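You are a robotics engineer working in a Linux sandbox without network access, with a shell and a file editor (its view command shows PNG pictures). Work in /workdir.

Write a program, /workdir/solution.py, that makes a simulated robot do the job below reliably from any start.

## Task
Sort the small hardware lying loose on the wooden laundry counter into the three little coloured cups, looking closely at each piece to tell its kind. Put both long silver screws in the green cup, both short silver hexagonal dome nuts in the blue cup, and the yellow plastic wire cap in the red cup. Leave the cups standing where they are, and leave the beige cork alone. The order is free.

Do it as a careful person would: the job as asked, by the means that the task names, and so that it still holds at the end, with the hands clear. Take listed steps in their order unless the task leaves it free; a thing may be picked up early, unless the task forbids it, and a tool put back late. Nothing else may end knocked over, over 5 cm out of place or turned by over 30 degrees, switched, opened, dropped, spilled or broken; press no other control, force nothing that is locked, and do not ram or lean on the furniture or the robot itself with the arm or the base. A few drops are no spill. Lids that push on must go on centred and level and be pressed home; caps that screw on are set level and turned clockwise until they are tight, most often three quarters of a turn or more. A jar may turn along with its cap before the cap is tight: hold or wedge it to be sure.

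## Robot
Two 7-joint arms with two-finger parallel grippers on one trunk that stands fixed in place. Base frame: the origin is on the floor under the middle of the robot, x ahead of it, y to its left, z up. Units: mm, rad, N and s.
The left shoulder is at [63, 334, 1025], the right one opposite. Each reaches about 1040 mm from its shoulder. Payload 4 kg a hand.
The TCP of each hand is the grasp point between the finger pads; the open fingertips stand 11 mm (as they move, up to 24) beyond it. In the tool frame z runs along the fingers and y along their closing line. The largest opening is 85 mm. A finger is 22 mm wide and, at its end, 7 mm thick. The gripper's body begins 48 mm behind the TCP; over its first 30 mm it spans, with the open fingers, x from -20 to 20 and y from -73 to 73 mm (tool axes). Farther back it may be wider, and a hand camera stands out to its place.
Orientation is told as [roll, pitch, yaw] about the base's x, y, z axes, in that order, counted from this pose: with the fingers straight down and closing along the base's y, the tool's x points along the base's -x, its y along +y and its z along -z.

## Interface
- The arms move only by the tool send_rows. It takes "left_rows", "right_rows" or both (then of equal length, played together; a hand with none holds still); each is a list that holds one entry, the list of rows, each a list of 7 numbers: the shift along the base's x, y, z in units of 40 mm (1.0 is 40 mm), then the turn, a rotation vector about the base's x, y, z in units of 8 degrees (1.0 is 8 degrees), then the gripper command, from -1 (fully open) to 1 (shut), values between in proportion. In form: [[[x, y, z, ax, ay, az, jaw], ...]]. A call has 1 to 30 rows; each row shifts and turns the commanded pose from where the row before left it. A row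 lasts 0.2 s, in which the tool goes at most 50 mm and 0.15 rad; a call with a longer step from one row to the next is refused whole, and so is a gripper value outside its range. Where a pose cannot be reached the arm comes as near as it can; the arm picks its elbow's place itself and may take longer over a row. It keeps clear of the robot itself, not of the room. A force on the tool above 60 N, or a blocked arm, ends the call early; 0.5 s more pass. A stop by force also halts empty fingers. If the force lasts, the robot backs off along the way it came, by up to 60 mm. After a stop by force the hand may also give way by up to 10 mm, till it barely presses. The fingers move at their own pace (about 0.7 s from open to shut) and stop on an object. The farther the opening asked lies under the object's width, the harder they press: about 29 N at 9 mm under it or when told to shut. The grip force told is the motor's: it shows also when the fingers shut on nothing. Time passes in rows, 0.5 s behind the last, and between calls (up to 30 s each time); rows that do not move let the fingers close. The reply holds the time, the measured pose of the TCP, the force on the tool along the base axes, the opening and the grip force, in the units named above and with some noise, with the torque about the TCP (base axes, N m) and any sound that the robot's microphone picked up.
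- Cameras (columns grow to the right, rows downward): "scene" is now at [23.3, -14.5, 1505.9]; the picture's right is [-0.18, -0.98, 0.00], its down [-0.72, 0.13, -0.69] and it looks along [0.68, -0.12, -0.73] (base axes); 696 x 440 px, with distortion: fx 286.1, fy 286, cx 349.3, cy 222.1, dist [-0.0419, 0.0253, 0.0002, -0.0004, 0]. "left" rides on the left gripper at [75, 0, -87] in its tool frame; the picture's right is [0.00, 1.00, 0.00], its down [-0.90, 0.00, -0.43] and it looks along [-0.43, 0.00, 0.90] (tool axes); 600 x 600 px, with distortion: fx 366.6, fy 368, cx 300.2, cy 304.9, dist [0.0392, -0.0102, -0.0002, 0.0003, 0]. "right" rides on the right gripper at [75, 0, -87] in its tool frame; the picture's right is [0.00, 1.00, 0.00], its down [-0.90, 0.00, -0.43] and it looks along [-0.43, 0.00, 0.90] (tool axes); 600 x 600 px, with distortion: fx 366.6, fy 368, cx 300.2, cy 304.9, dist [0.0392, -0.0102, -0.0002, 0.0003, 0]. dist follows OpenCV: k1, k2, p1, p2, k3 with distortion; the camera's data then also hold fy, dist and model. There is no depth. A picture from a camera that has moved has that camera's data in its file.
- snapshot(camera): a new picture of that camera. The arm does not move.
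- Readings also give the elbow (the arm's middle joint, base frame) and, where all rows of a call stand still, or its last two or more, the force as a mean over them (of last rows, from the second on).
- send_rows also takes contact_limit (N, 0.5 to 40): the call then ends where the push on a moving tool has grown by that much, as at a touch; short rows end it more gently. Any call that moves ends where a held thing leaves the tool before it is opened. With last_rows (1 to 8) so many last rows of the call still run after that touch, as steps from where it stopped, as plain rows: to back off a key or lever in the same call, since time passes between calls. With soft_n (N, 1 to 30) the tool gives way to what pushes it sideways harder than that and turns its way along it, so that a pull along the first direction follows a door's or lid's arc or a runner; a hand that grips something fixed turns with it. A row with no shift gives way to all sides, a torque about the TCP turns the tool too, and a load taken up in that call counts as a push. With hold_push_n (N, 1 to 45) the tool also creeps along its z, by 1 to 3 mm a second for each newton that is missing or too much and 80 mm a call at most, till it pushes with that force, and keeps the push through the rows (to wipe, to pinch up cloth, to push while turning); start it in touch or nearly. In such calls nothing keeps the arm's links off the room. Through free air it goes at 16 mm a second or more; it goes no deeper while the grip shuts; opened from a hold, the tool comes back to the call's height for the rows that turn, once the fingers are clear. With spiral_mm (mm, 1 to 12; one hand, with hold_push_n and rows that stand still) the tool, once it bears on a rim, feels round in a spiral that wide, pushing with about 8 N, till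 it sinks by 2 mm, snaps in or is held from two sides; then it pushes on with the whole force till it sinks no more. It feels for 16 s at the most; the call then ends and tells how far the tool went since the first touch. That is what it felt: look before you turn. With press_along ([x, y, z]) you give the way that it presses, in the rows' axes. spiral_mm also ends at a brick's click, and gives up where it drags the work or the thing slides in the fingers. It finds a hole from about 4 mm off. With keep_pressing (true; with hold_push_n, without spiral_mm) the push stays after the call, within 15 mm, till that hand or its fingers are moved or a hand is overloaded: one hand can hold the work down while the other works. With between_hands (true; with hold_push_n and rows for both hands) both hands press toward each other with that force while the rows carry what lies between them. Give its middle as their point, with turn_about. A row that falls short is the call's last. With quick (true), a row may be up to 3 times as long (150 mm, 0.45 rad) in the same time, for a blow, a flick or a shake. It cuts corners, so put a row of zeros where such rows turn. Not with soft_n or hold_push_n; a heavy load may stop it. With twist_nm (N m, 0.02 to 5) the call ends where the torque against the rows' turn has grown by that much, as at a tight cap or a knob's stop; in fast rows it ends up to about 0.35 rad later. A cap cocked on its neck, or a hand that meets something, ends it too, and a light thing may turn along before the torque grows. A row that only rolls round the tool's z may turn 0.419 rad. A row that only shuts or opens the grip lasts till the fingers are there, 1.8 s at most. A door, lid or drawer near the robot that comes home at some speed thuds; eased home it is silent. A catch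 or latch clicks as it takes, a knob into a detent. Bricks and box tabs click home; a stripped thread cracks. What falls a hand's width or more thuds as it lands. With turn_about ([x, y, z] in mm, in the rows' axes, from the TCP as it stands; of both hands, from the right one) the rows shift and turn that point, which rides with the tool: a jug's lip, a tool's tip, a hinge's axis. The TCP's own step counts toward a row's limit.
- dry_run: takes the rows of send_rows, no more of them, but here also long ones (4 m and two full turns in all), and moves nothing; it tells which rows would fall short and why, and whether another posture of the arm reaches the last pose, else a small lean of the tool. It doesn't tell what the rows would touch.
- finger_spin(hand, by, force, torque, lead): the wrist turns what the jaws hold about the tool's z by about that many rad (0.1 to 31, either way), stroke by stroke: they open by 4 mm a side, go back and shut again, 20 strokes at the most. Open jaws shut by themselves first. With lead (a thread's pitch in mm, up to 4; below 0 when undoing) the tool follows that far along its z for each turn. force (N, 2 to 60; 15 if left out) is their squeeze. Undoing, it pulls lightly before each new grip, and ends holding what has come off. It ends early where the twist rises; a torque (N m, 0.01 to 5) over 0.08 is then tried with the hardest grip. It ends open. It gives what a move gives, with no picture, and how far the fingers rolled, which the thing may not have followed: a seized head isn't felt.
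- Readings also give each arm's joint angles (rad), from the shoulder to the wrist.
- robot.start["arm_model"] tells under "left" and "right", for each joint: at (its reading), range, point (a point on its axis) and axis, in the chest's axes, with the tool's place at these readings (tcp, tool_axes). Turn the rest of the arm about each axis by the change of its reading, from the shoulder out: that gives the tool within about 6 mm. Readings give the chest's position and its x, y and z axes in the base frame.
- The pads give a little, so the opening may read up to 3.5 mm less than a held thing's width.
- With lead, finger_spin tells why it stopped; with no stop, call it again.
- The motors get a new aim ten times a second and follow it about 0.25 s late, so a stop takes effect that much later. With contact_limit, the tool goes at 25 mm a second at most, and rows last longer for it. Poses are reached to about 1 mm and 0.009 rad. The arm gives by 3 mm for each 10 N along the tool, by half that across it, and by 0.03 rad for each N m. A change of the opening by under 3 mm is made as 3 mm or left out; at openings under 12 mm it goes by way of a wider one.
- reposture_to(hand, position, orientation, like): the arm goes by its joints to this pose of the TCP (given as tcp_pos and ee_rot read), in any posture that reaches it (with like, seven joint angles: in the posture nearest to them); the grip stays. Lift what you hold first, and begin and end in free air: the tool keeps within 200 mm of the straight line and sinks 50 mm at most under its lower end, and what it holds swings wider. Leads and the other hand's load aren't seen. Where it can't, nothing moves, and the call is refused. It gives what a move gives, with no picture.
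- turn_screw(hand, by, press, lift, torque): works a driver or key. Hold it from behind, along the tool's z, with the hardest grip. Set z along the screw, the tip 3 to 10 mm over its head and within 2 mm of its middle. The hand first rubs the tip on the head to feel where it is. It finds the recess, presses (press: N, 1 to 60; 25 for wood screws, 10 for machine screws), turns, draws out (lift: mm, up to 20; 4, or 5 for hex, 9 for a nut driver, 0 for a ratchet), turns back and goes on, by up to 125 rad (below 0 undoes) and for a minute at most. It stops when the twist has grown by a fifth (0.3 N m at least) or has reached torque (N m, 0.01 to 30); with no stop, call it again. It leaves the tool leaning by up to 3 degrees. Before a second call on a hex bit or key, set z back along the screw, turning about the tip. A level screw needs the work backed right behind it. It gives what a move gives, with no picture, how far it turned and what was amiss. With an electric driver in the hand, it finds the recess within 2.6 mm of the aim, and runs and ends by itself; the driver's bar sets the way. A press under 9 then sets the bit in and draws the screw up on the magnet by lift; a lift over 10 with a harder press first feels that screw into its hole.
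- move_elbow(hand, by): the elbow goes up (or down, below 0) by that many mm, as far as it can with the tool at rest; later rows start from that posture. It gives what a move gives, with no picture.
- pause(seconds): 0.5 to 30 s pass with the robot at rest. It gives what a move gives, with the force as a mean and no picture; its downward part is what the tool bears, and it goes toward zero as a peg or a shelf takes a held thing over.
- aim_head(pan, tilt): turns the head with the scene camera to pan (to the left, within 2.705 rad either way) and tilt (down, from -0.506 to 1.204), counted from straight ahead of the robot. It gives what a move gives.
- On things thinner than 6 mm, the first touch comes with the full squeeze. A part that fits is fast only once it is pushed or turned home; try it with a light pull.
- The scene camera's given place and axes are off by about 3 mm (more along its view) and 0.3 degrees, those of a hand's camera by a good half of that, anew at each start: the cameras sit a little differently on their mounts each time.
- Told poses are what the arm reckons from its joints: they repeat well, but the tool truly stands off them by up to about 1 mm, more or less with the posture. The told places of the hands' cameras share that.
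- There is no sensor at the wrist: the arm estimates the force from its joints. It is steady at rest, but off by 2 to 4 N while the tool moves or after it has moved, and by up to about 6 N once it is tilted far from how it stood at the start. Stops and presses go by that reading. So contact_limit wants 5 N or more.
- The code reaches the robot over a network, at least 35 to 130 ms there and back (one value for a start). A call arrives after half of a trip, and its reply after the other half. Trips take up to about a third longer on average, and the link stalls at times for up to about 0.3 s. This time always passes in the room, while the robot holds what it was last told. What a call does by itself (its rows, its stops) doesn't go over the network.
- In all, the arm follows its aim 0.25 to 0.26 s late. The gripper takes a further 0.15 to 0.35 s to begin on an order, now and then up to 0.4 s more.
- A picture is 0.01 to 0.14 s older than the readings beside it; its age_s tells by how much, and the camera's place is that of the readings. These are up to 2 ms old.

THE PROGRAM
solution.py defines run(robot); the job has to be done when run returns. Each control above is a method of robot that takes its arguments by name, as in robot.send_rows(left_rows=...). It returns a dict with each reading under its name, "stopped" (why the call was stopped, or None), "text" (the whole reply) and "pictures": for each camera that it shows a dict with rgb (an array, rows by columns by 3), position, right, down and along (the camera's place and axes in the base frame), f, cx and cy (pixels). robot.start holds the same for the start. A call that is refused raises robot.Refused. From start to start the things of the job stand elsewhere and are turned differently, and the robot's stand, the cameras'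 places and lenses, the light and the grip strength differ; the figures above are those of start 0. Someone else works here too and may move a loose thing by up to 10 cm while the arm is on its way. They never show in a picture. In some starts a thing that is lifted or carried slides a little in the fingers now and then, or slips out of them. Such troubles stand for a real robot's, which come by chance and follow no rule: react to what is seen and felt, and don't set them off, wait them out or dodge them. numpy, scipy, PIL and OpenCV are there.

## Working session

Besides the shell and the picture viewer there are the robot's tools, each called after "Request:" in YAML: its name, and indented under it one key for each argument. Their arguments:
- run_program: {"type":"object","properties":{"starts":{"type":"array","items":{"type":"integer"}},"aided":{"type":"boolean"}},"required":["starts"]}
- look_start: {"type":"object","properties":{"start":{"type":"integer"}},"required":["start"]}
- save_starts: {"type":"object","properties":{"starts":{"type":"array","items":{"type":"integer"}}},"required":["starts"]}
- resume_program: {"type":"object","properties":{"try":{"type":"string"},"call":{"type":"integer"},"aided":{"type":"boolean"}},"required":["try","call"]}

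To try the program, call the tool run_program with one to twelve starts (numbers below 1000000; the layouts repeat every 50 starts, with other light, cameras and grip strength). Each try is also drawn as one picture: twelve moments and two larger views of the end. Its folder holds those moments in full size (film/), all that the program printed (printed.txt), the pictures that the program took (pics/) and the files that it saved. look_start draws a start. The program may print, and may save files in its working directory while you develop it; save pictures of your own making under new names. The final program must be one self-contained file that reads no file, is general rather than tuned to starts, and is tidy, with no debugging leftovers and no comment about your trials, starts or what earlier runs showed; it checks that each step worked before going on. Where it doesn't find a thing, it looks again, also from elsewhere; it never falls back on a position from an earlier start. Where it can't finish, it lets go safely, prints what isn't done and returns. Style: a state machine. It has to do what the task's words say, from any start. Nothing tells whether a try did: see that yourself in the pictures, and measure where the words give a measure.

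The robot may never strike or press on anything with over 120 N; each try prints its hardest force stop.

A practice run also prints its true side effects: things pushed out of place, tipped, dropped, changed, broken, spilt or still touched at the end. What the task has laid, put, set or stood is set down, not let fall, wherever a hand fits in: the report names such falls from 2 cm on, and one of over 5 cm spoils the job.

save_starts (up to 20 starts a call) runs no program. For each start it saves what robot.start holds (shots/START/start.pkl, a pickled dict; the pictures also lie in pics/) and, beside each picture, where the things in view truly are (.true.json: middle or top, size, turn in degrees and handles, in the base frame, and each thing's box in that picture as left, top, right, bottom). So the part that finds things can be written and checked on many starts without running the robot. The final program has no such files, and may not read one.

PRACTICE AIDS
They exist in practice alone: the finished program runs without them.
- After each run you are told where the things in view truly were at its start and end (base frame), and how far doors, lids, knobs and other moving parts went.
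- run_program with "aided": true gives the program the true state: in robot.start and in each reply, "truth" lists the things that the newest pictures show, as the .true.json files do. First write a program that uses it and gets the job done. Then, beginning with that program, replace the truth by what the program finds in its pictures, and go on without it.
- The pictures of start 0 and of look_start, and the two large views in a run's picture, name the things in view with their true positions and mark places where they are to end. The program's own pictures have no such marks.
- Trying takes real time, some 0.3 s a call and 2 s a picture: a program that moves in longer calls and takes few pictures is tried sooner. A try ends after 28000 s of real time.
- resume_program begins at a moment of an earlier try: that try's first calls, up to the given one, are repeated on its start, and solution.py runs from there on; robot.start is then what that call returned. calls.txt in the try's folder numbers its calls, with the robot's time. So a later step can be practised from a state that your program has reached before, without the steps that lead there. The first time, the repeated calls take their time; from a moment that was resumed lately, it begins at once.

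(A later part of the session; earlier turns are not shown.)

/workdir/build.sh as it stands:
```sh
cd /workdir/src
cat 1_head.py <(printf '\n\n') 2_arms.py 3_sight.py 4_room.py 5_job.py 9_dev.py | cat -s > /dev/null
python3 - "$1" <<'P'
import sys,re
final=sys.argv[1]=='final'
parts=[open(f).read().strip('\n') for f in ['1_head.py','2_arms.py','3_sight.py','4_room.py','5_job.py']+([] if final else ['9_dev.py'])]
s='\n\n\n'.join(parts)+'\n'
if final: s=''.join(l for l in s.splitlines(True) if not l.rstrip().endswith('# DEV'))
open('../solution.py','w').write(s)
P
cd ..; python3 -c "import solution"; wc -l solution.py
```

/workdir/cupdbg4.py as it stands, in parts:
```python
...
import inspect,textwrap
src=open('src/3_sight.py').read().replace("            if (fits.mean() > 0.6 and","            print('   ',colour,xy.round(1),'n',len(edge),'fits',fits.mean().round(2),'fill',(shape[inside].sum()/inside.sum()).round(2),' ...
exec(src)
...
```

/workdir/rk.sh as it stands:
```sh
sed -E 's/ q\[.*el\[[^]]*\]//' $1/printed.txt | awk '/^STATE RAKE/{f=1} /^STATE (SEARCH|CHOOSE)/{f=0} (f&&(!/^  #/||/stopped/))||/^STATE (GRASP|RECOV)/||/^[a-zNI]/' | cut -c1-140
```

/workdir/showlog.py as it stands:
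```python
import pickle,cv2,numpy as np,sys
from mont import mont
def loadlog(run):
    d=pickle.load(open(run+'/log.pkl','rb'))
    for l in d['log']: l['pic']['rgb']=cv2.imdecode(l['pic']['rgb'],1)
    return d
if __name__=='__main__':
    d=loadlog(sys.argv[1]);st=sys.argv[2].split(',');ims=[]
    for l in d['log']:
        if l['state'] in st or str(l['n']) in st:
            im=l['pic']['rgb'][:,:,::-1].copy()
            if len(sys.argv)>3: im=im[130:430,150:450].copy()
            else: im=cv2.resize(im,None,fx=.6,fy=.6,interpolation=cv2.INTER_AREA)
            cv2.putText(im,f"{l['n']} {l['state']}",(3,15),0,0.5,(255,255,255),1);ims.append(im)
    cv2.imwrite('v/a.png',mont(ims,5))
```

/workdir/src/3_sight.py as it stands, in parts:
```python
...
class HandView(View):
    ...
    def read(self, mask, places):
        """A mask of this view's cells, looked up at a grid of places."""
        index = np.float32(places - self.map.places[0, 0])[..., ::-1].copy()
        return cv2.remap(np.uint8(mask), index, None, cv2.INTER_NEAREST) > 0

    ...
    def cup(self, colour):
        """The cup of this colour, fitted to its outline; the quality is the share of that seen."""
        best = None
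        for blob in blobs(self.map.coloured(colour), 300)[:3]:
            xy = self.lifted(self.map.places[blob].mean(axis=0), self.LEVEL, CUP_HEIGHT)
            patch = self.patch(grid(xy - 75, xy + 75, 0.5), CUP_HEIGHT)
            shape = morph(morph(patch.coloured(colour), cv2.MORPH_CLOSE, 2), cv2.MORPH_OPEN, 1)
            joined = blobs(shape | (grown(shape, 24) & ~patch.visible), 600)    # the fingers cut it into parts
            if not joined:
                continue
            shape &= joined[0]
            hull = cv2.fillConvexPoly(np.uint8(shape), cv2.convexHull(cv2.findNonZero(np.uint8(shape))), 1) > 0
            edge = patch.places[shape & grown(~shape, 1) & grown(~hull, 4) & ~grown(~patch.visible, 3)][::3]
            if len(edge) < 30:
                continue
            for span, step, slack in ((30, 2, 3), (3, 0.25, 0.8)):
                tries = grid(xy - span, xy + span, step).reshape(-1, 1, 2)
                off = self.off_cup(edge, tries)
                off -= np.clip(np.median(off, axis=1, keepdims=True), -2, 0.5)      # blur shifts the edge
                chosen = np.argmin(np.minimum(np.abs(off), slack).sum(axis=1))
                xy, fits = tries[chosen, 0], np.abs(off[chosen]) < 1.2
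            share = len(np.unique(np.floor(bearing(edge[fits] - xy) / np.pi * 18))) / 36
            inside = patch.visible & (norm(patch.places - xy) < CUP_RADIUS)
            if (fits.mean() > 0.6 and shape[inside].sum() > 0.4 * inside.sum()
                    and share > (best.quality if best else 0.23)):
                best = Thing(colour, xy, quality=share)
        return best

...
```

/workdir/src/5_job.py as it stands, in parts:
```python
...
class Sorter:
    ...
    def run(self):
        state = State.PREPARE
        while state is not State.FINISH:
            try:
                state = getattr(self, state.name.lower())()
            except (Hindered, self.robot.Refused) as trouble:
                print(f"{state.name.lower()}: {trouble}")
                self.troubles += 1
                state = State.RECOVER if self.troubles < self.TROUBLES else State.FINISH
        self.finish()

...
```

Request:
run_program:
  starts: [60,67,70,71,72,73]
  aided: true

```text
start 60: the program ran to its end; ended at 396 s after 226 calls; force stops 0; side effects: none; picture: runs/028_start60/film.png
truly, at the start (base frame, mm): wood screw middle [730.0, -236.0, 903.0], turned 109.0 degrees; muffin cup middle [491.0, -133.0, 916.0], turned -128.0 degrees; wood screw middle [588.0, -80.0, 903.0], turned 75.0 degrees; cap nut middle [719.0, -271.0, 906.0], turned 164.0 degrees; muffin cup middle [730.0, -106.0, 916.0], turned -164.0 degrees; cap nut middle [586.0, 255.0, 906.0], turned 9.0 degrees; wire cap middle [559.0, 169.0, 911.0], turned -44.0 degrees; muffin cup middle [617.0, 92.0, 916.0], turned -98.0 degrees; cork middle [660.0, 251.0, 915.0], turned 90.0 degrees; tumble dryer start button middle [484.0, 365.0, 760.0], slid to -0.0 (shut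 0.0, open 2.0)
truly, at the end (base frame, mm): wood screw middle [493.0, -132.0, 917.0], turned 119.0 degrees; muffin cup middle [491.0, -133.0, 916.0], turned -128.0 degrees; wood screw middle [492.0, -133.0, 911.0], turned 114.0 degrees; cap nut middle [730.0, -106.0, 910.0], turned 164.0 degrees; muffin cup middle [730.0, -106.0, 916.0], turned -164.0 degrees; cap nut middle [744.0, -101.0, 916.0], turned 162.0 degrees; wire cap middle [622.0, 92.0, 909.0], turned 111.0 degrees; muffin cup middle [617.0, 92.0, 916.0], turned -98.0 degrees; shelf pin middle [383.0, -600.0, 1217.0], turned 177.0 degrees; shelf pins drawer middle [349.0, -622.0, 1229.0], slid to 0.0 (shut 0.0, open 100.0); nuts drawer middle [349.0, -622.0, 1162.0], slid to 0.0 (shut 0.0, open 100.0); felt pads drawer middle [349.0, -622.0, 1295.0], slid to 0.0 (shut 0.0, open 100.0); magnets drawer middle [112.0, -623.0, 1162.0], slid to 0.0 (shut 0.0, open 100.0); empty root soda can middle [560.0, -510.0, 961.0], turned 120.0 degrees; wednesday morning slider middle [272.0, -681.0, 935.0], slid to 0.0 (shut 0.0, open 42.0); empty lime fizz can middle [560.0, -600.0, 961.0], turned 90.0 degrees
truly, parts that move: tumble dryer start button slides from 0 (shut) to 2 (open) mm: -0 at the start, -0 to -0 on the way, -0 at the end; shelf pins drawer slides from 0 (shut) to 100 (open) mm: 0 at the start, 0 to 0 on the way, 0 at the end; nuts drawer slides from 0 (shut) to 100 (open) mm: 0 at the start, 0 to 0 on the way, 0 at the end; felt pads drawer slides from 0 (shut) to 100 (open) mm: 0 at the start, 0 to 0 on the way, 0 at the end; wednesday morning slider slides from 0 (shut) to 42 (open) mm: 0 at the start, 0 to 0 on the way, 0 at the end; left minus contact slides from 0 (shut) to 4 (open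) mm: -0 at the start, -0 to -0 on the way, -0 at the end; right minus contact slides from 0 (shut) to 4 (open) mm: -0 at the start, -0 to -0 on the way, -0 at the end; peg drawer slides from 0 (shut) to 450 (open) mm: 0 at the start, 0 to 0 on the way, 0 at the end

start 67: the program ran to its end; ended at 376 s after 218 calls; force stops 0; side effects: none; picture: runs/028_start67/film.png
truly, at the start (base frame, mm): wood screw middle [624.0, -350.0, 903.0], turned 54.0 degrees; muffin cup middle [686.0, -278.0, 916.0], turned -15.0 degrees; wood screw middle [604.0, -225.0, 903.0], turned 163.0 degrees; cap nut middle [604.0, -153.0, 906.0], turned 120.0 degrees; muffin cup middle [829.0, -133.0, 916.0], turned 58.0 degrees; cap nut middle [569.0, 216.0, 906.0], turned -95.0 degrees; wire cap middle [697.0, -71.0, 911.0], turned -139.0 degrees; muffin cup middle [663.0, 33.0, 916.0], turned -109.0 degrees; cork middle [628.0, 180.0, 915.0], turned 90.0 degrees; nuts drawer middle [349.0, -622.0, 1162.0], slid to 0.0 (shut 0.0, open 100.0); shelf pins drawer middle [349.0, -622.0, 1229.0], slid to 0.0 (shut 0.0, open 100.0); empty root soda can middle [560.0, -510.0, 961.0], turned 120.0 degrees; empty lime fizz can middle [560.0, -600.0, 961.0], turned 90.0 degrees
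truly, at the end (base frame, mm): muffin cup middle [686.0, -278.0, 916.0], turned -15.0 degrees; muffin cup middle [829.0, -133.0, 916.0], turned 58.0 degrees; cap nut middle [840.0, -133.0, 912.0], turned -137.0 degrees; muffin cup middle [663.0, 33.0, 916.0], turned -109.0 degrees; shelf pin middle [315.0, -600.0, 1217.0], turned 176.0 degrees; cap nut middle [315.0, -600.0, 1155.0], turned -177.0 degrees; shelf pin middle [383.0, -600.0, 1217.0], turned 177.0 degrees; door bumper middle [264.0, -600.0, 1153.0], turned 177.0 degrees; felt pad middle [383.0, -600.0, 1283.0], turned 178.0 degrees; shelf pins drawer middle [349.0, -622.0, 1229.0], slid to 0.0 (shut 0.0, open 100.0); nuts drawer middle [349.0, -622.0, 1162.0], slid to 0.0 (shut 0.0, open 100.0); wire caps drawer middle [230.0, -622.0, 1229.0], slid to 0.0 (shut 0.0, open 100.0); felt pads drawer middle [349.0, -622.0, 1295.0], slid to 0.0 (shut 0.0, open 100.0); bumpers drawer middle [230.0, -622.0, 1162.0], slid to 0.0 (shut 0.0, open 100.0); screws drawer middle [349.0, -622.0, 1362.0], slid to 0.0 (shut 0.0, open 100.0); magnets drawer middle [112.0, -623.0, 1162.0], slid to 0.0 (shut 0.0, open 100.0)
truly, parts that move: nuts drawer slides from 0 (shut) to 100 (open) mm: 0 at the start, 0 to 0 on the way, 0 at the end; shelf pins drawer slides from 0 (shut) to 100 (open) mm: 0 at the start, 0 to 0 on the way, 0 at the end; wire caps drawer slides from 0 (shut) to 100 (open) mm: 0 at the start, 0 to 0 on the way, 0 at the end; left minus contact slides from 0 (shut) to 4 (open) mm: -0 at the start, -0 to -0 on the way, -0 at the end; right minus contact slides from 0 (shut) to 4 (open) mm: -0 at the start, -0 to -0 on the way, -0 at the end; peg drawer slides from 0 (shut) to 450 (open) mm: 0 at the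 start, 0 to 0 on the way, 0 at the end; iron heat dial turns from 0 (shut) to 270 (open) degrees: 0 at the start, 0 to 0 on the way, 0 at the end; felt pads drawer slides from 0 (shut) to 100 (open) mm: 0 at the start, 0 to 0 on the way, 0 at the end

start 70: the program ran to its end; ended at 306 s after 182 calls; force stops 0; side effects: none; picture: runs/028_start70/film.png
truly, at the start (base frame, mm): wood screw middle [544.0, -244.0, 903.0], turned -12.0 degrees; muffin cup middle [753.0, -172.0, 916.0], turned 99.0 degrees; wood screw middle [702.0, -50.0, 903.0], turned 69.0 degrees; cap nut middle [745.0, -262.0, 906.0], turned -179.0 degrees; muffin cup middle [774.0, -77.0, 916.0], turned 87.0 degrees; cap nut middle [605.0, 161.0, 906.0], turned -37.0 degrees; wire cap middle [529.0, 118.0, 911.0], turned -87.0 degrees; muffin cup middle [674.0, 117.0, 916.0], turned -55.0 degrees; cork middle [660.0, 224.0, 915.0], turned 90.0 degrees; empty root soda can middle [560.0, -510.0, 961.0], turned 120.0 degrees; tumble dryer start button middle [484.0, 365.0, 760.0], slid to -0.0 (shut 0.0, open 2.0)
truly, at the end (base frame, mm): muffin cup middle [753.0, -172.0, 916.0], turned 98.0 degrees; cap nut middle [785.0, -82.0, 911.0], turned 67.0 degrees; muffin cup middle [775.0, -77.0, 916.0], turned 88.0 degrees; cap nut middle [772.0, -73.0, 910.0], turned -97.0 degrees; wire cap middle [612.0, 86.0, 917.0], turned -80.0 degrees; muffin cup middle [602.0, 78.0, 916.0], turned -38.0 degrees; shelf pins drawer middle [349.0, -623.0, 1229.0], slid to 0.0 (shut 0.0, open 100.0); nuts drawer middle [349.0, -623.0, 1162.0], slid to 0.0 (shut 0.0, open 100.0); felt pads drawer middle [349.0, -623.0, 1295.0], slid to 0.0 (shut 0.0, open 100.0); magnets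 drawer middle [111.0, -623.0, 1162.0], slid to 0.0 (shut 0.0, open 100.0); empty root soda can middle [560.0, -510.0, 961.0], turned 120.0 degrees; wednesday morning slider middle [272.0, -681.0, 935.0], slid to 0.0 (shut 0.0, open 42.0); empty lime fizz can middle [560.0, -600.0, 961.0], turned 90.0 degrees
truly, parts that move: tumble dryer start button slides from 0 (shut) to 2 (open) mm: -0 at the start, -0 to -0 on the way, -0 at the end; shelf pins drawer slides from 0 (shut) to 100 (open) mm: 0 at the start, 0 to 0 on the way, 0 at the end; nuts drawer slides from 0 (shut) to 100 (open) mm: 0 at the start, 0 to 0 on the way, 0 at the end; felt pads drawer slides from 0 (shut) to 100 (open) mm: 0 at the start, 0 to 0 on the way, 0 at the end; wednesday morning slider slides from 0 (shut) to 42 (open) mm: 0 at the start, 0 to 0 on the way, 0 at the end; left minus contact slides from 0 (shut) to 4 (open) mm: -0 at the start, -0 to -0 on the way, -0 at the end; right minus contact slides from 0 (shut) to 4 (open) mm: -0 at the start, -0 to -0 on the way, -0 at the end; peg drawer slides from 0 (shut) to 450 (open) mm: 0 at the start, 0 to 0 on the way, 0 at the end

start 71: the program ran to its end; ended at 574 s after 324 calls; force stops 0; side effects: none; picture: runs/028_start71/film.png
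truly, at the start (base frame, mm): wood screw middle [554.0, -117.0, 903.0], turned -117.0 degrees; muffin cup middle [719.0, -184.0, 916.0], turned 64.0 degrees; wood screw middle [597.0, -33.0, 903.0], turned -114.0 degrees; cap nut middle [500.0, -316.0, 906.0], turned -178.0 degrees; muffin cup middle [836.0, -17.0, 916.0], turned 177.0 degrees; cap nut middle [729.0, 3.0, 906.0], turned 70.0 degrees; wire cap middle [531.0, 152.0, 911.0], turned 161.0 degrees; muffin cup middle [714.0, 76.0, 916.0], turned 179.0 degrees; cork middle [660.0, 228.0, 915.0], turned 90.0 degrees
truly, at the end (base frame, mm): muffin cup middle [719.0, -184.0, 916.0], turned 64.0 degrees; cap nut middle [840.0, -28.0, 911.0], turned -177.0 degrees; muffin cup middle [836.0, -17.0, 916.0], turned 177.0 degrees; cap nut middle [840.0, -12.0, 910.0], turned 105.0 degrees; wire cap middle [714.0, 78.0, 909.0], turned -129.0 degrees; muffin cup middle [714.0, 76.0, 916.0], turned -180.0 degrees; cap nut middle [315.0, -650.0, 1155.0], turned -177.0 degrees; shelf pin middle [383.0, -650.0, 1217.0], turned 177.0 degrees; shelf pins drawer middle [349.0, -672.0, 1229.0], slid to 0.0 (shut 0.0, open 100.0); nuts drawer middle [349.0, -672.0, 1162.0], slid to 0.0 (shut 0.0, open 100.0); felt pads drawer middle [349.0, -672.0, 1295.0], slid to 0.0 (shut 0.0, open 100.0); bumpers drawer middle [230.0, -672.0, 1162.0], slid to 0.0 (shut 0.0, open 100.0); empty root soda can middle [560.0, -560.0, 961.0], turned 120.0 degrees
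truly, parts that move: shelf pins drawer slides from 0 (shut) to 100 (open) mm: 0 at the start, 0 to 0 on the way, 0 at the end; nuts drawer slides from 0 (shut) to 100 (open) mm: 0 at the start, 0 to 0 on the way, 0 at the end; wire caps drawer slides from 0 (shut) to 100 (open) mm: 0 at the start, 0 to 0 on the way, 0 at the end; felt pads drawer slides from 0 (shut) to 100 (open) mm: 0 at the start, 0 to 0 on the way, 0 at the end; bumpers drawer slides from 0 (shut) to 100 (open) mm: 0 at the start, 0 to 0 on the way, 0 at the end; left minus contact slides from 0 (shut) to 4 (open) mm: -0 at the start, -0 to -0 on the way, -0 at the end; right minus contact slides from 0 (shut) to 4 (open) mm: -0 at the start, -0 to -0 on the way, -0 at the end; peg drawer slides from 0 (shut) to 450 (open) mm: 0 at the start, 0 to 0 on the way, 0 at the end

start 72: the program ran to its end; ended at 455 s after 255 calls; force stops 0; side effects: none; picture: runs/028_start72/film.png
truly, at the start (base frame, mm): wood screw middle [781.0, -248.0, 903.0], turned 53.0 degrees; muffin cup middle [637.0, -220.0, 916.0], turned 16.0 degrees; wood screw middle [720.0, -10.0, 903.0], turned 141.0 degrees; cap nut middle [587.0, -321.0, 906.0], turned -161.0 degrees; muffin cup middle [780.0, -93.0, 916.0], turned 7.0 degrees; cap nut middle [484.0, 107.0, 906.0], turned -46.0 degrees; wire cap middle [544.0, 114.0, 911.0], turned -110.0 degrees; muffin cup middle [547.0, -67.0, 916.0], turned 119.0 degrees; cork middle [660.0, 128.0, 915.0], turned 90.0 degrees; empty root soda can middle [560.0, -510.0, 961.0], turned 120.0 degrees; nuts drawer middle [349.0, -623.0, 1162.0], slid to 0.0 (shut 0.0, open 100.0); shelf pins drawer middle [349.0, -623.0, 1229.0], slid to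 0.0 (shut 0.0, open 100.0); empty lime fizz can middle [560.0, -600.0, 961.0], turned 90.0 degrees; tumble dryer start button middle [484.0, 365.0, 760.0], slid to -0.0 (shut 0.0, open 2.0)
truly, at the end (base frame, mm): muffin cup middle [637.0, -220.0, 916.0], turned 16.0 degrees; cap nut middle [795.0, -91.0, 916.0], turned -134.0 degrees; muffin cup middle [780.0, -93.0, 916.0], turned 7.0 degrees; cap nut middle [781.0, -91.0, 910.0], turned -70.0 degrees; wire cap middle [551.0, -63.0, 909.0], turned 74.0 degrees; muffin cup middle [547.0, -67.0, 916.0], turned 119.0 degrees; cap nut middle [315.0, -600.0, 1155.0], turned -177.0 degrees; shelf pin middle [383.0, -600.0, 1217.0], turned 177.0 degrees; felt pad middle [383.0, -600.0, 1283.0], turned 178.0 degrees; shelf pins drawer middle [349.0, -623.0, 1229.0], slid to 0.0 (shut 0.0, open 100.0); nuts drawer middle [349.0, -623.0, 1162.0], slid to 0.0 (shut 0.0, open 100.0); felt pads drawer middle [349.0, -623.0, 1295.0], slid to 0.0 (shut 0.0, open 100.0); bumpers drawer middle [230.0, -623.0, 1162.0], slid to 0.0 (shut 0.0, open 100.0); screws drawer middle [349.0, -623.0, 1362.0], slid to 0.0 (shut 0.0, open 100.0); magnets drawer middle [111.0, -623.0, 1162.0], slid to 0.0 (shut 0.0, open 100.0); empty root soda can middle [560.0, -510.0, 961.0], turned 120.0 degrees
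truly, parts that move: nuts drawer slides from 0 (shut) to 100 (open) mm: 0 at the start, 0 to 0 on the way, 0 at the end; shelf pins drawer slides from 0 (shut) to 100 (open) mm: 0 at the start, 0 to 0 on the way, 0 at the end; tumble dryer start button slides from 0 (shut) to 2 (open) mm: -0 at the start, -0 to -0 on the way, -0 at the end; wednesday morning slider slides from 0 (shut) to 42 (open) mm: 0 at the start, 0 to 0 on the way, 0 at the end; felt pads drawer slides from 0 (shut) to 100 (open) mm: 0 at the start, 0 to 0 on the way, 0 at the end; bumpers drawer slides from 0 (shut) to 100 (open) mm: 0 at the start, 0 to 0 on the way, 0 at the end; screws drawer slides from 0 (shut) to 100 (open) mm: 0 at the start, 0 to 0 on the way, 0 at the end; left minus contact slides from 0 (shut) to 4 (open) mm: -0 at the start, -0 to -0 on the way, -0 at the end

start 73: the program ran to its end; ended at 478 s after 264 calls; force stops 0; side effects: none; picture: runs/028_start73/film.png
truly, at the start (base frame, mm): wood screw middle [543.0, -334.0, 903.0], turned 74.0 degrees; muffin cup middle [856.0, -352.0, 916.0], turned -173.0 degrees; wood screw middle [750.0, -77.0, 903.0], turned -4.0 degrees; cap nut middle [505.0, -264.0, 906.0], turned 44.0 degrees; muffin cup middle [824.0, -264.0, 916.0], turned 150.0 degrees; cap nut middle [609.0, 129.0, 906.0], turned 85.0 degrees; wire cap middle [501.0, -160.0, 911.0], turned 154.0 degrees; muffin cup middle [627.0, -167.0, 916.0], turned 145.0 degrees; cork middle [660.0, 65.0, 915.0], turned 90.0 degrees; cap nut middle [315.0, -600.0, 1155.0], turned -177.0 degrees; shelf pin middle [315.0, -600.0, 1217.0], turned 176.0 degrees; door bumper middle [264.0, -600.0, 1153.0], turned 177.0 degrees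; nuts drawer middle [349.0, -622.0, 1162.0], slid to 0.0 (shut 0.0, open 100.0); felt pad middle [383.0, -600.0, 1283.0], turned 178.0 degrees; empty root soda can middle [560.0, -510.0, 961.0], turned 120.0 degrees; shelf pins drawer middle [349.0, -622.0, 1229.0], slid to 0.0 (shut 0.0, open 100.0)
truly, at the end (base frame, mm): muffin cup middle [864.0, -361.0, 916.0], turned -145.0 degrees; wood screw middle [873.0, -365.0, 914.0], turned 171.0 degrees; cap nut middle [831.0, -274.0, 914.0], turned -132.0 degrees; muffin cup middle [824.0, -264.0, 916.0], turned 150.0 degrees; cap nut middle [828.0, -260.0, 910.0], turned 3.0 degrees; wire cap middle [634.0, -163.0, 912.0], turned 113.0 degrees; muffin cup middle [627.0, -167.0, 916.0], turned 145.0 degrees; shelf pins drawer middle [349.0, -622.0, 1229.0], slid to 0.0 (shut 0.0, open 100.0); nuts drawer middle [349.0, -622.0, 1162.0], slid to 0.0 (shut 0.0, open 100.0); magnets drawer middle [112.0, -623.0, 1162.0], slid to 0.0 (shut 0.0, open 100.0); empty root soda can middle [560.0, -510.0, 961.0], turned 120.0 degrees; wednesday morning slider middle [272.0, -681.0, 935.0], slid to 0.0 (shut 0.0, open 42.0); empty lime fizz can middle [560.0, -600.0, 961.0], turned 90.0 degrees; tuesday evening slider middle [170.0, -681.0, 967.0], slid to 0.0 (shut 0.0, open 42.0)
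truly, parts that move: nuts drawer slides from 0 (shut) to 100 (open) mm: 0 at the start, 0 to 0 on the way, 0 at the end; shelf pins drawer slides from 0 (shut) to 100 (open) mm: 0 at the start, 0 to 0 on the way, 0 at the end; wire caps drawer slides from 0 (shut) to 100 (open) mm: 0 at the start, 0 to 0 on the way, 0 at the end; wednesday morning slider slides from 0 (shut) to 42 (open) mm: 0 at the start, 0 to 0 on the way, 0 at the end; left minus contact slides from 0 (shut) to 4 (open) mm: -0 at the start, -0 to -0 on the way, -0 at the end; right minus contact slides from 0 (shut) to 4 (open) mm: -0 at the start, -0 to -0 on the way, -0 at the end; peg drawer slides from 0 (shut) to 450 (open) mm: 0 at the start, 0 to 0 on the way, 0 at the end; iron heat dial turns from 0 (shut) to 270 (open) degrees: 0 at the start, 0 to 0 on the way, 0 at the end
```

```bash
cd /workdir && python3 chk.py 'runs/028*' | grep -v "injected drop"; grep -c "via gate" runs/028*/printed.txt
```

```text
== 028_start60 falls [12.9, 14.0, 17.2, 14.1, 16.5] tries 9 search 0 carry 9 setdown 0 norefine 0 areas ['192', '190', '224', '189', '460']
     INJECTED at [678.4, -73.8, 971.5] 13 of 17
     INJECTED at [618.1, 92.2, 970.3] 3 of 5
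     INJECTED at [614.1, -49.1, 968.2] 1 of 11
     INJECTED at [566.7, -165.1, 969.6] 6 of 11
     in cups [[('screw', 2, 17), ('screw', 1, 11)], [('nut', 0, 10), ('nut', 14, 16)], [('cap', 5, 9)]]
== 028_start67 falls [15.2, 10.8, 17.8, 11.2, 12.7] tries 9 search 0 carry 9 setdown 0 norefine 0 areas ['66', '240', '219', '125', '200']
     INJECTED at [620.9, -45.1, 971.3] 9 of 19
     INJECTED at [800.8, -123.6, 971.6] 8 of 11
     INJECTED at [806.2, -116.5, 971.4] 2 of 5
     INJECTED at [676.6, -19.5, 969.2] 1 of 5
     in cups [[('nut', 12, 13), ('nut', 11, 12)], [('cap', 5, 9)], [('screw', 3, 17), ('screw', 1, 10)]]
== 028_start70 falls [15.7, 11.7, 11.7, 17.3, 13.8] tries 7 search 0 carry 7 setdown 0 norefine 0 areas ['201', '257', '163', '324', '328']
     INJECTED at [717.5, -101.4, 970.8] 2 of 7
     INJECTED at [718.6, -111.7, 970.5] 2 of 7
     moved 31 APPROACH muffin cup [612.  83. 916.] 0 by 71.0
     moved 39 CARRY muffin cup [602.  78. 916.] 0 by 11.0
     in cups [[('nut', 11, 11), ('nut', 5, 10)], [('cap', 12, 17)], [('screw', 1, 10), ('screw', 7, 12)]]
== 028_start71 falls [17.6, 11.4, 20.5, 11.5, 14.2] tries 10 search 23 carry 9 setdown 0 norefine 0 areas ['0', '220', '183', '348', '262', '224']
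     INJECTED at [693.2, 87.0, 969.7] 6 of 9
     INJECTED at [689.8, -146.6, 970.3] 5 of 9
     INJECTED at [687.3, -144.0, 968.3] 1 of 5
     INJECTED at [599.8, -207.5, 970.2] 5 of 19
     in cups [[('nut', 11, 11), ('nut', 6, 10)], [('screw', 0, 7), ('screw', 5, 11)], [('cap', 2, 9)]]
== 028_start72 falls [12.7, 15.8, 11.6, 12.6, 17.1] tries 10 search 2 carry 9 setdown 0 norefine 0 areas ['257', '0', '232', '137', '254', '427']
     INJECTED at [545.1, -15.2, 969.3] 4 of 8
     INJECTED at [751.5, -76.7, 971.5] 10 of 13
     INJECTED at [536.1, -13.2, 970.0] 1 of 8
     INJECTED at [630.7, -221.2, 972.1] 7 of 9
     grasp: the nut slipped out
     recover: stopped in row 1 (right hand): the held thing left the tool; the commanded pose is now the measured one
       #224 send t403.0 r [584.6, -319.1, 969.5] w0.0 stopped in row 1 (right hand): the held thing left the tool; the commanded pose is now the measured one 
     in cups [[('cap', 5, 9)], [('nut', 15, 16), ('nut', 2, 10)], [('screw', 6, 11), ('screw', 1, 7)]]
== 028_start73 falls [16.7, 13.2, 17.0, 17.5, 13.1] tries 9 search 3 carry 9 setdown 0 norefine 0 areas ['224', '0', '219', '331', '122', '260']
     INJECTED at [826.9, -342.8, 971.3] 10 of 13
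     INJECTED at [548.8, -162.9, 968.1] 1 of 7
     INJECTED at [581.3, -148.7, 968.6] 7 of 13
     INJECTED at [713.5, -264.1, 970.1] 9 of 16
     moved 210 SEARCH muffin cup [ 864. -361.  916.] 0 by 12.0
     in cups [[('nut', 12, 14), ('nut', 5, 10)], [('cap', 8, 12)], [('screw', 6, 10), ('screw', 9, 14)]]
runs/028_start60/printed.txt:0
runs/028_start67/printed.txt:0
runs/028_start70/printed.txt:0
runs/028_start71/printed.txt:0
runs/028_start72/printed.txt:0
runs/028_start73/printed.txt:0
```

```bash
cd /workdir && S='s/ q\[.*el\[[^]]*\]//'; sed -E "$S" runs/028_start70/printed.txt | awk '/^STATE INSPECT_CUP 2[0-9]/,/^STATE RELEASE/' | cut -c1-110; echo; grep "^STATE\|INJ" runs/028_start71/printed.txt | grep -v CHOOSE | awk '{printf "%s %s %s%s; ", $2,$3,$4,$5}' | cut -c1-3000; echo; bash rk.sh runs/028_start73 | grep -A3 RAKE
```

```text
STATE INSPECT_CUP 22 nut[604.7 161.1]
   plan nut left [608.65 160.65 900.    -0.12   0.     0.  ] 0.0 5.9
   plan nut right [608.29 165.93 901.97   0.92   0.11   0.14] 0.8 3.8
  #23 send t48.8 l [457.4, 150.0, 1193.8] w85.1 F[-0.8, -0.9, 0.0]  
  #24 repo t51.9 l [309.3, 400.5, 1214.1] w85.1 F[0.8, -1.7, -1.3]  
  #25 send t55.1 r [730.3, -78.1, 1067.9] w85.1 F[0.4, 0.2, 1.2]  
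   contents Contents(area=0.0, middle=array([0., 0.]))
STATE INSPECT_PIECE 26 nut[604.7 161.1]
  #27 send t59.4 r [558.8, 160.9, 1068.0] w85.1 F[0.9, -3.2, 0.2]  
STATE APPROACH 28 nut[606.1 160.3]
   plan nut left [610.06 159.9  900.    -0.1    0.     0.  ] 0.0 5.9
   plan nut right [609.59 165.17 903.09   0.95   0.15   0.12] 0.9 3.3
  #29 send t64.0 r [569.9, 130.2, 1069.6] w31.5 F[0.3, -1.2, 0.0]  
  #30 send t68.9 r [600.5, 156.8, 968.9] w31.5 F[0.0, -1.8, 1.9]  
   refine [1.  1.5] [0.8 1. ]
STATE GRASP 31 nut[607.1 161.8]
  #32 send t70.9 r [601.1, 161.0, 960.4] w31.5 F[1.0, 0.6, -1.4]  
  #33 send t72.9 r [607.5, 162.3, 931.1] w31.5 F[1.0, -0.4, -0.2]  
  #34 send t75.0 r [607.5, 162.5, 926.5] w31.5 F[0.1, -2.1, 1.4] stopped in row 8 (right hand): the force on t
   touch [ 0.34 -1.34 -0.17 -0.   -0.   -0.  ]
  #35 send t75.8 r [607.7, 162.7, 926.5] w31.5 F[0.4, -1.6, 0.7]  
  #36 send t77.2 r [607.6, 162.8, 927.0] w15.2 F[-0.4, -0.8, 1.2]  
  #37 send t78.3 r [600.8, 157.5, 968.7] w15.2 F[1.0, 0.0, -0.1]  
STATE CARRY 37 nut[607.1 161.8]
  #38 send t82.2 r [774.3, -79.7, 971.5] w15.2 F[1.8, 0.5, 0.0]  
   cup [0.4 0.6] 0.64 cost 3.0
STATE RELEASE 39 nut[607.1 161.8]

PREPARE 0 ; SURVEY 4 ; INSPECT_CUP 22 cap[535.1152.8]; INSPECT_PIECE 24 cap[535.1152.8]; APPROACH 26 cap[533.5152.7]; GRASP 29 cap[531.3151.7]; CARRY 35 cap[531.3151.7]; at [693.2, 87.0,969.7]; RECOVER 37 cap[531.3151.7]; CONFIRM 40 cap[531.3151.7]; INSPECT_CUP 42 nut[730.23.2]; INSPECT_PIECE 46 nut[730.23.2]; APPROACH 48 nut[729.24.1]; GRASP 51 nut[729.61.8]; CARRY 61 nut[729.61.8]; RELEASE 63 nut[729.61.8]; CONFIRM 69 nut[729.61.8]; INSPECT_CUP 72 screw[597.2-32.; INSPECT_PIECE 74 screw[597.2-32.; APPROACH 76 screw[596.6-32.7]; GRASP 79 screw[596.4-32.9]; CARRY 85 screw[596.4-32.9]; at [689.8, -146.6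,970.3]; RECOVER 87 screw[596.4-32.9]; INSPECT_CUP 90 screw[651.5; INSPECT_PIECE 92 screw[651.5; APPROACH 94 screw[651.8; GRASP 97 screw[650.5; CARRY 103 screw[650.5; at [687.3, -144.0,968.3]; RECOVER 105 screw[650.5; INSPECT_CUP 108 screw[554.6; INSPECT_PIECE 110 screw[554.6; APPROACH 112 screw[554.; GRASP 115 screw[552.7; CARRY 121 screw[552.7; RELEASE 123 screw[552.7; CONFIRM 129 screw[552.7; INSPECT_CUP 132 nut[501.1; INSPECT_PIECE 134 nut[501.1; APPROACH 136 nut[500.; GRASP 139 nut[500.5; CARRY 145 nut[500.5; at [599.8, -207.5,970.2]; RECOVER 147 nut[500.5; INSPECT_CUP 150 nut[592.2; INSPECT_PIECE 154 nut[592.2; APPROACH 156 nut[593.1; GRASP 159 nut[593.5; CARRY 165 nut[593.5; RELEASE 167 nut[593.5; CONFIRM 173 nut[593.5; INSPECT_CUP 176 screw[654.9; INSPECT_PIECE 180 screw[654.9; APPROACH 182 screw[651.6; GRASP 185 screw[649.9; CARRY 191 screw[649.9; RELEASE 193 screw[649.9; CONFIRM 199 screw[649.9; SEARCH 202 screw[649.9; SEARCH 204 screw[649.9; SEARCH 206 screw[649.9; SEARCH 208 screw[649.9; SEARCH 210 screw[649.9; SEARCH 212 screw[649.9; SEARCH 214 screw[649.9; SEARCH 216 screw[649.9; SEARCH 218 screw[649.9; SEARCH 220 screw[649.9; SEARCH 222 screw[649.9; SEARCH 224 screw[649.9; SEARCH 226 screw[649.9; SEARCH 228 screw[649.9; SEARCH 230 screw[649.9; SEARCH 232 screw[649.9; SEARCH 234 screw[649.9; SEARCH 236 screw[649.9; SEARCH 238 screw[649.9; INSPECT_CUP 240 screw[680.1248.2]; INSPECT_PIECE 242 screw[680.1248.2]; RAKE 244 stray[674.389.5]; SEARCH 255 stray[674.389.5]; RAKE 258 cap[682.234.; SEARCH 269 cap[682.234.; RAKE 272 cap[664.375.6]; SEARCH 281 cap[664.375.6]; RAKE 284 stray[723.131.4]; SEARCH 295 stray[723.131.4]; INSPECT_CUP 298 cap[654.968.7]; INSPECT_PIECE 300 cap[654.968.7]; APPROACH 302 cap[654.968.3]; GRASP 305 cap[653.468.5]; CARRY 311 cap[653.468.5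]; RELEASE 313 cap[653.468.5]; CONFIRM 319 cap[653.468.5]; FINISH 322 cap[653.468.5]; 

STATE RAKE 198 screw[ 820.6 -349.8]
   rake right [ 823.7 -349. ] [ 857.9 -352.6] [ 828.   -309.22  907.27   -0.11    0.59    0.14] [ 818. -402.] 64.5
  #205 send t366.2 r [813.4, -312.4, 926.4] w0.0 F[-3.0, -0.1, 3.0] stopped in row 9 (right hand): the force on the tool changed by as much 
   touch [-1.17  0.01 -0.5  -0.    0.    0.  ]
STATE RAKE 210 screw[ 828.7 -392. ]
   rake right [ 829.  -391.8] [ 866.  -361.4] [ 854.38 -422.67  903.95    0.69    0.38   -0.46] [ 801. -358.] 8.3
  #217 send t392.1 r [844.8, -410.8, 922.1] w0.0 F[-2.1, 2.2, 2.2] stopped in row 9 (right hand): the force on the tool changed by as much a
   touch [-0.9   1.41 -1.63  0.01  0.    0.  ]
STATE RAKE 222 stray[ 823.6 -357.4]
   rake right [ 828.5 -360.9] [ 866.5 -361.4] [ 828.99 -320.9   905.99   -0.01    0.58   -0.01] [ 828. -412.] 13.1
  #229 send t417.0 r [815.2, -320.1, 926.0] w0.0 F[-1.2, 0.1, 2.2] stopped in row 8 (right hand): the force on the tool changed by as much a
   touch [-0.67  0.81 -0.09  0.    0.    0.01]
```

```bash
cd /workdir && python3 - <<'P'
def sub(f,old,new):
    s=open(f).read(); assert s.count(old)==1,(f,old,s.count(old)); open(f,'w').write(s.replace(old,new))
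sub('src/3_sight.py','''            if not joined:
                continue
            shape &= joined[0]
''','''            shape &= joined[0] if joined else False
            if not shape.any():
                continue
''')
f='src/5_job.py'
sub(f,'''            except (Hindered, self.robot.Refused) as trouble:
                print(f"{state.name.lower()}: {trouble}")
''','''            except Exception as trouble:    # whatever ends a step, the hands must not be left as they are
                print(f"{state.name.lower()}: {trouble}")
                if not isinstance(trouble, (Hindered, self.robot.Refused)): import traceback; print("CRASH", traceback.format_exc()[-600:])  # DEV
''')
P
sed -i 's/^_DROP, _RIM = .*/_DROP, _RIM = 0.0, False/' src/9_dev.py; bash build.sh final; awk 'length>118{print FILENAME": "FNR": "length}' solution.py; python3 -m pyflakes solution.py 2>&1 | head; python3 - <<'P'
import re
s=open('/workdir/solution.py').read()
for n in set(re.findall(r'\b[A-Z][A-Z_]{2,}\b',s))|set(re.findall(r'def (\w+)',s))|set(re.findall(r'self\.(\w+)',s)):
    if len(re.findall(r'\b'+n+r'\b',s))<2: print(n,end=' ')
print(); print([l for l in s.splitlines() if 'print' in l or 'DEV' in l or 'open(' in l or 'truth' in l])
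P
bash build.sh dev
```

```text
1224 solution.py
solution.py: 693: 121
solution.py: 761: 119
python3.13: No module named pyflakes
choose recover INTER_LINEAR inspect_cup search inspect_piece confirm BORDER_REPLICATE set_down TCP prepare approach MORPH_ELLIPSE MORPH_ERODE MORPH_DILATE survey INTER_NEAREST 
['                print(f"{state.name.lower()}: {trouble}")', '            print(f"The {self.hand} hand could not be parked: {trouble}")', '        print("Not done: " + "; ".join(self.undone()) if self.undone() else "All five pieces are in their cups.")']
1296 solution.py
```

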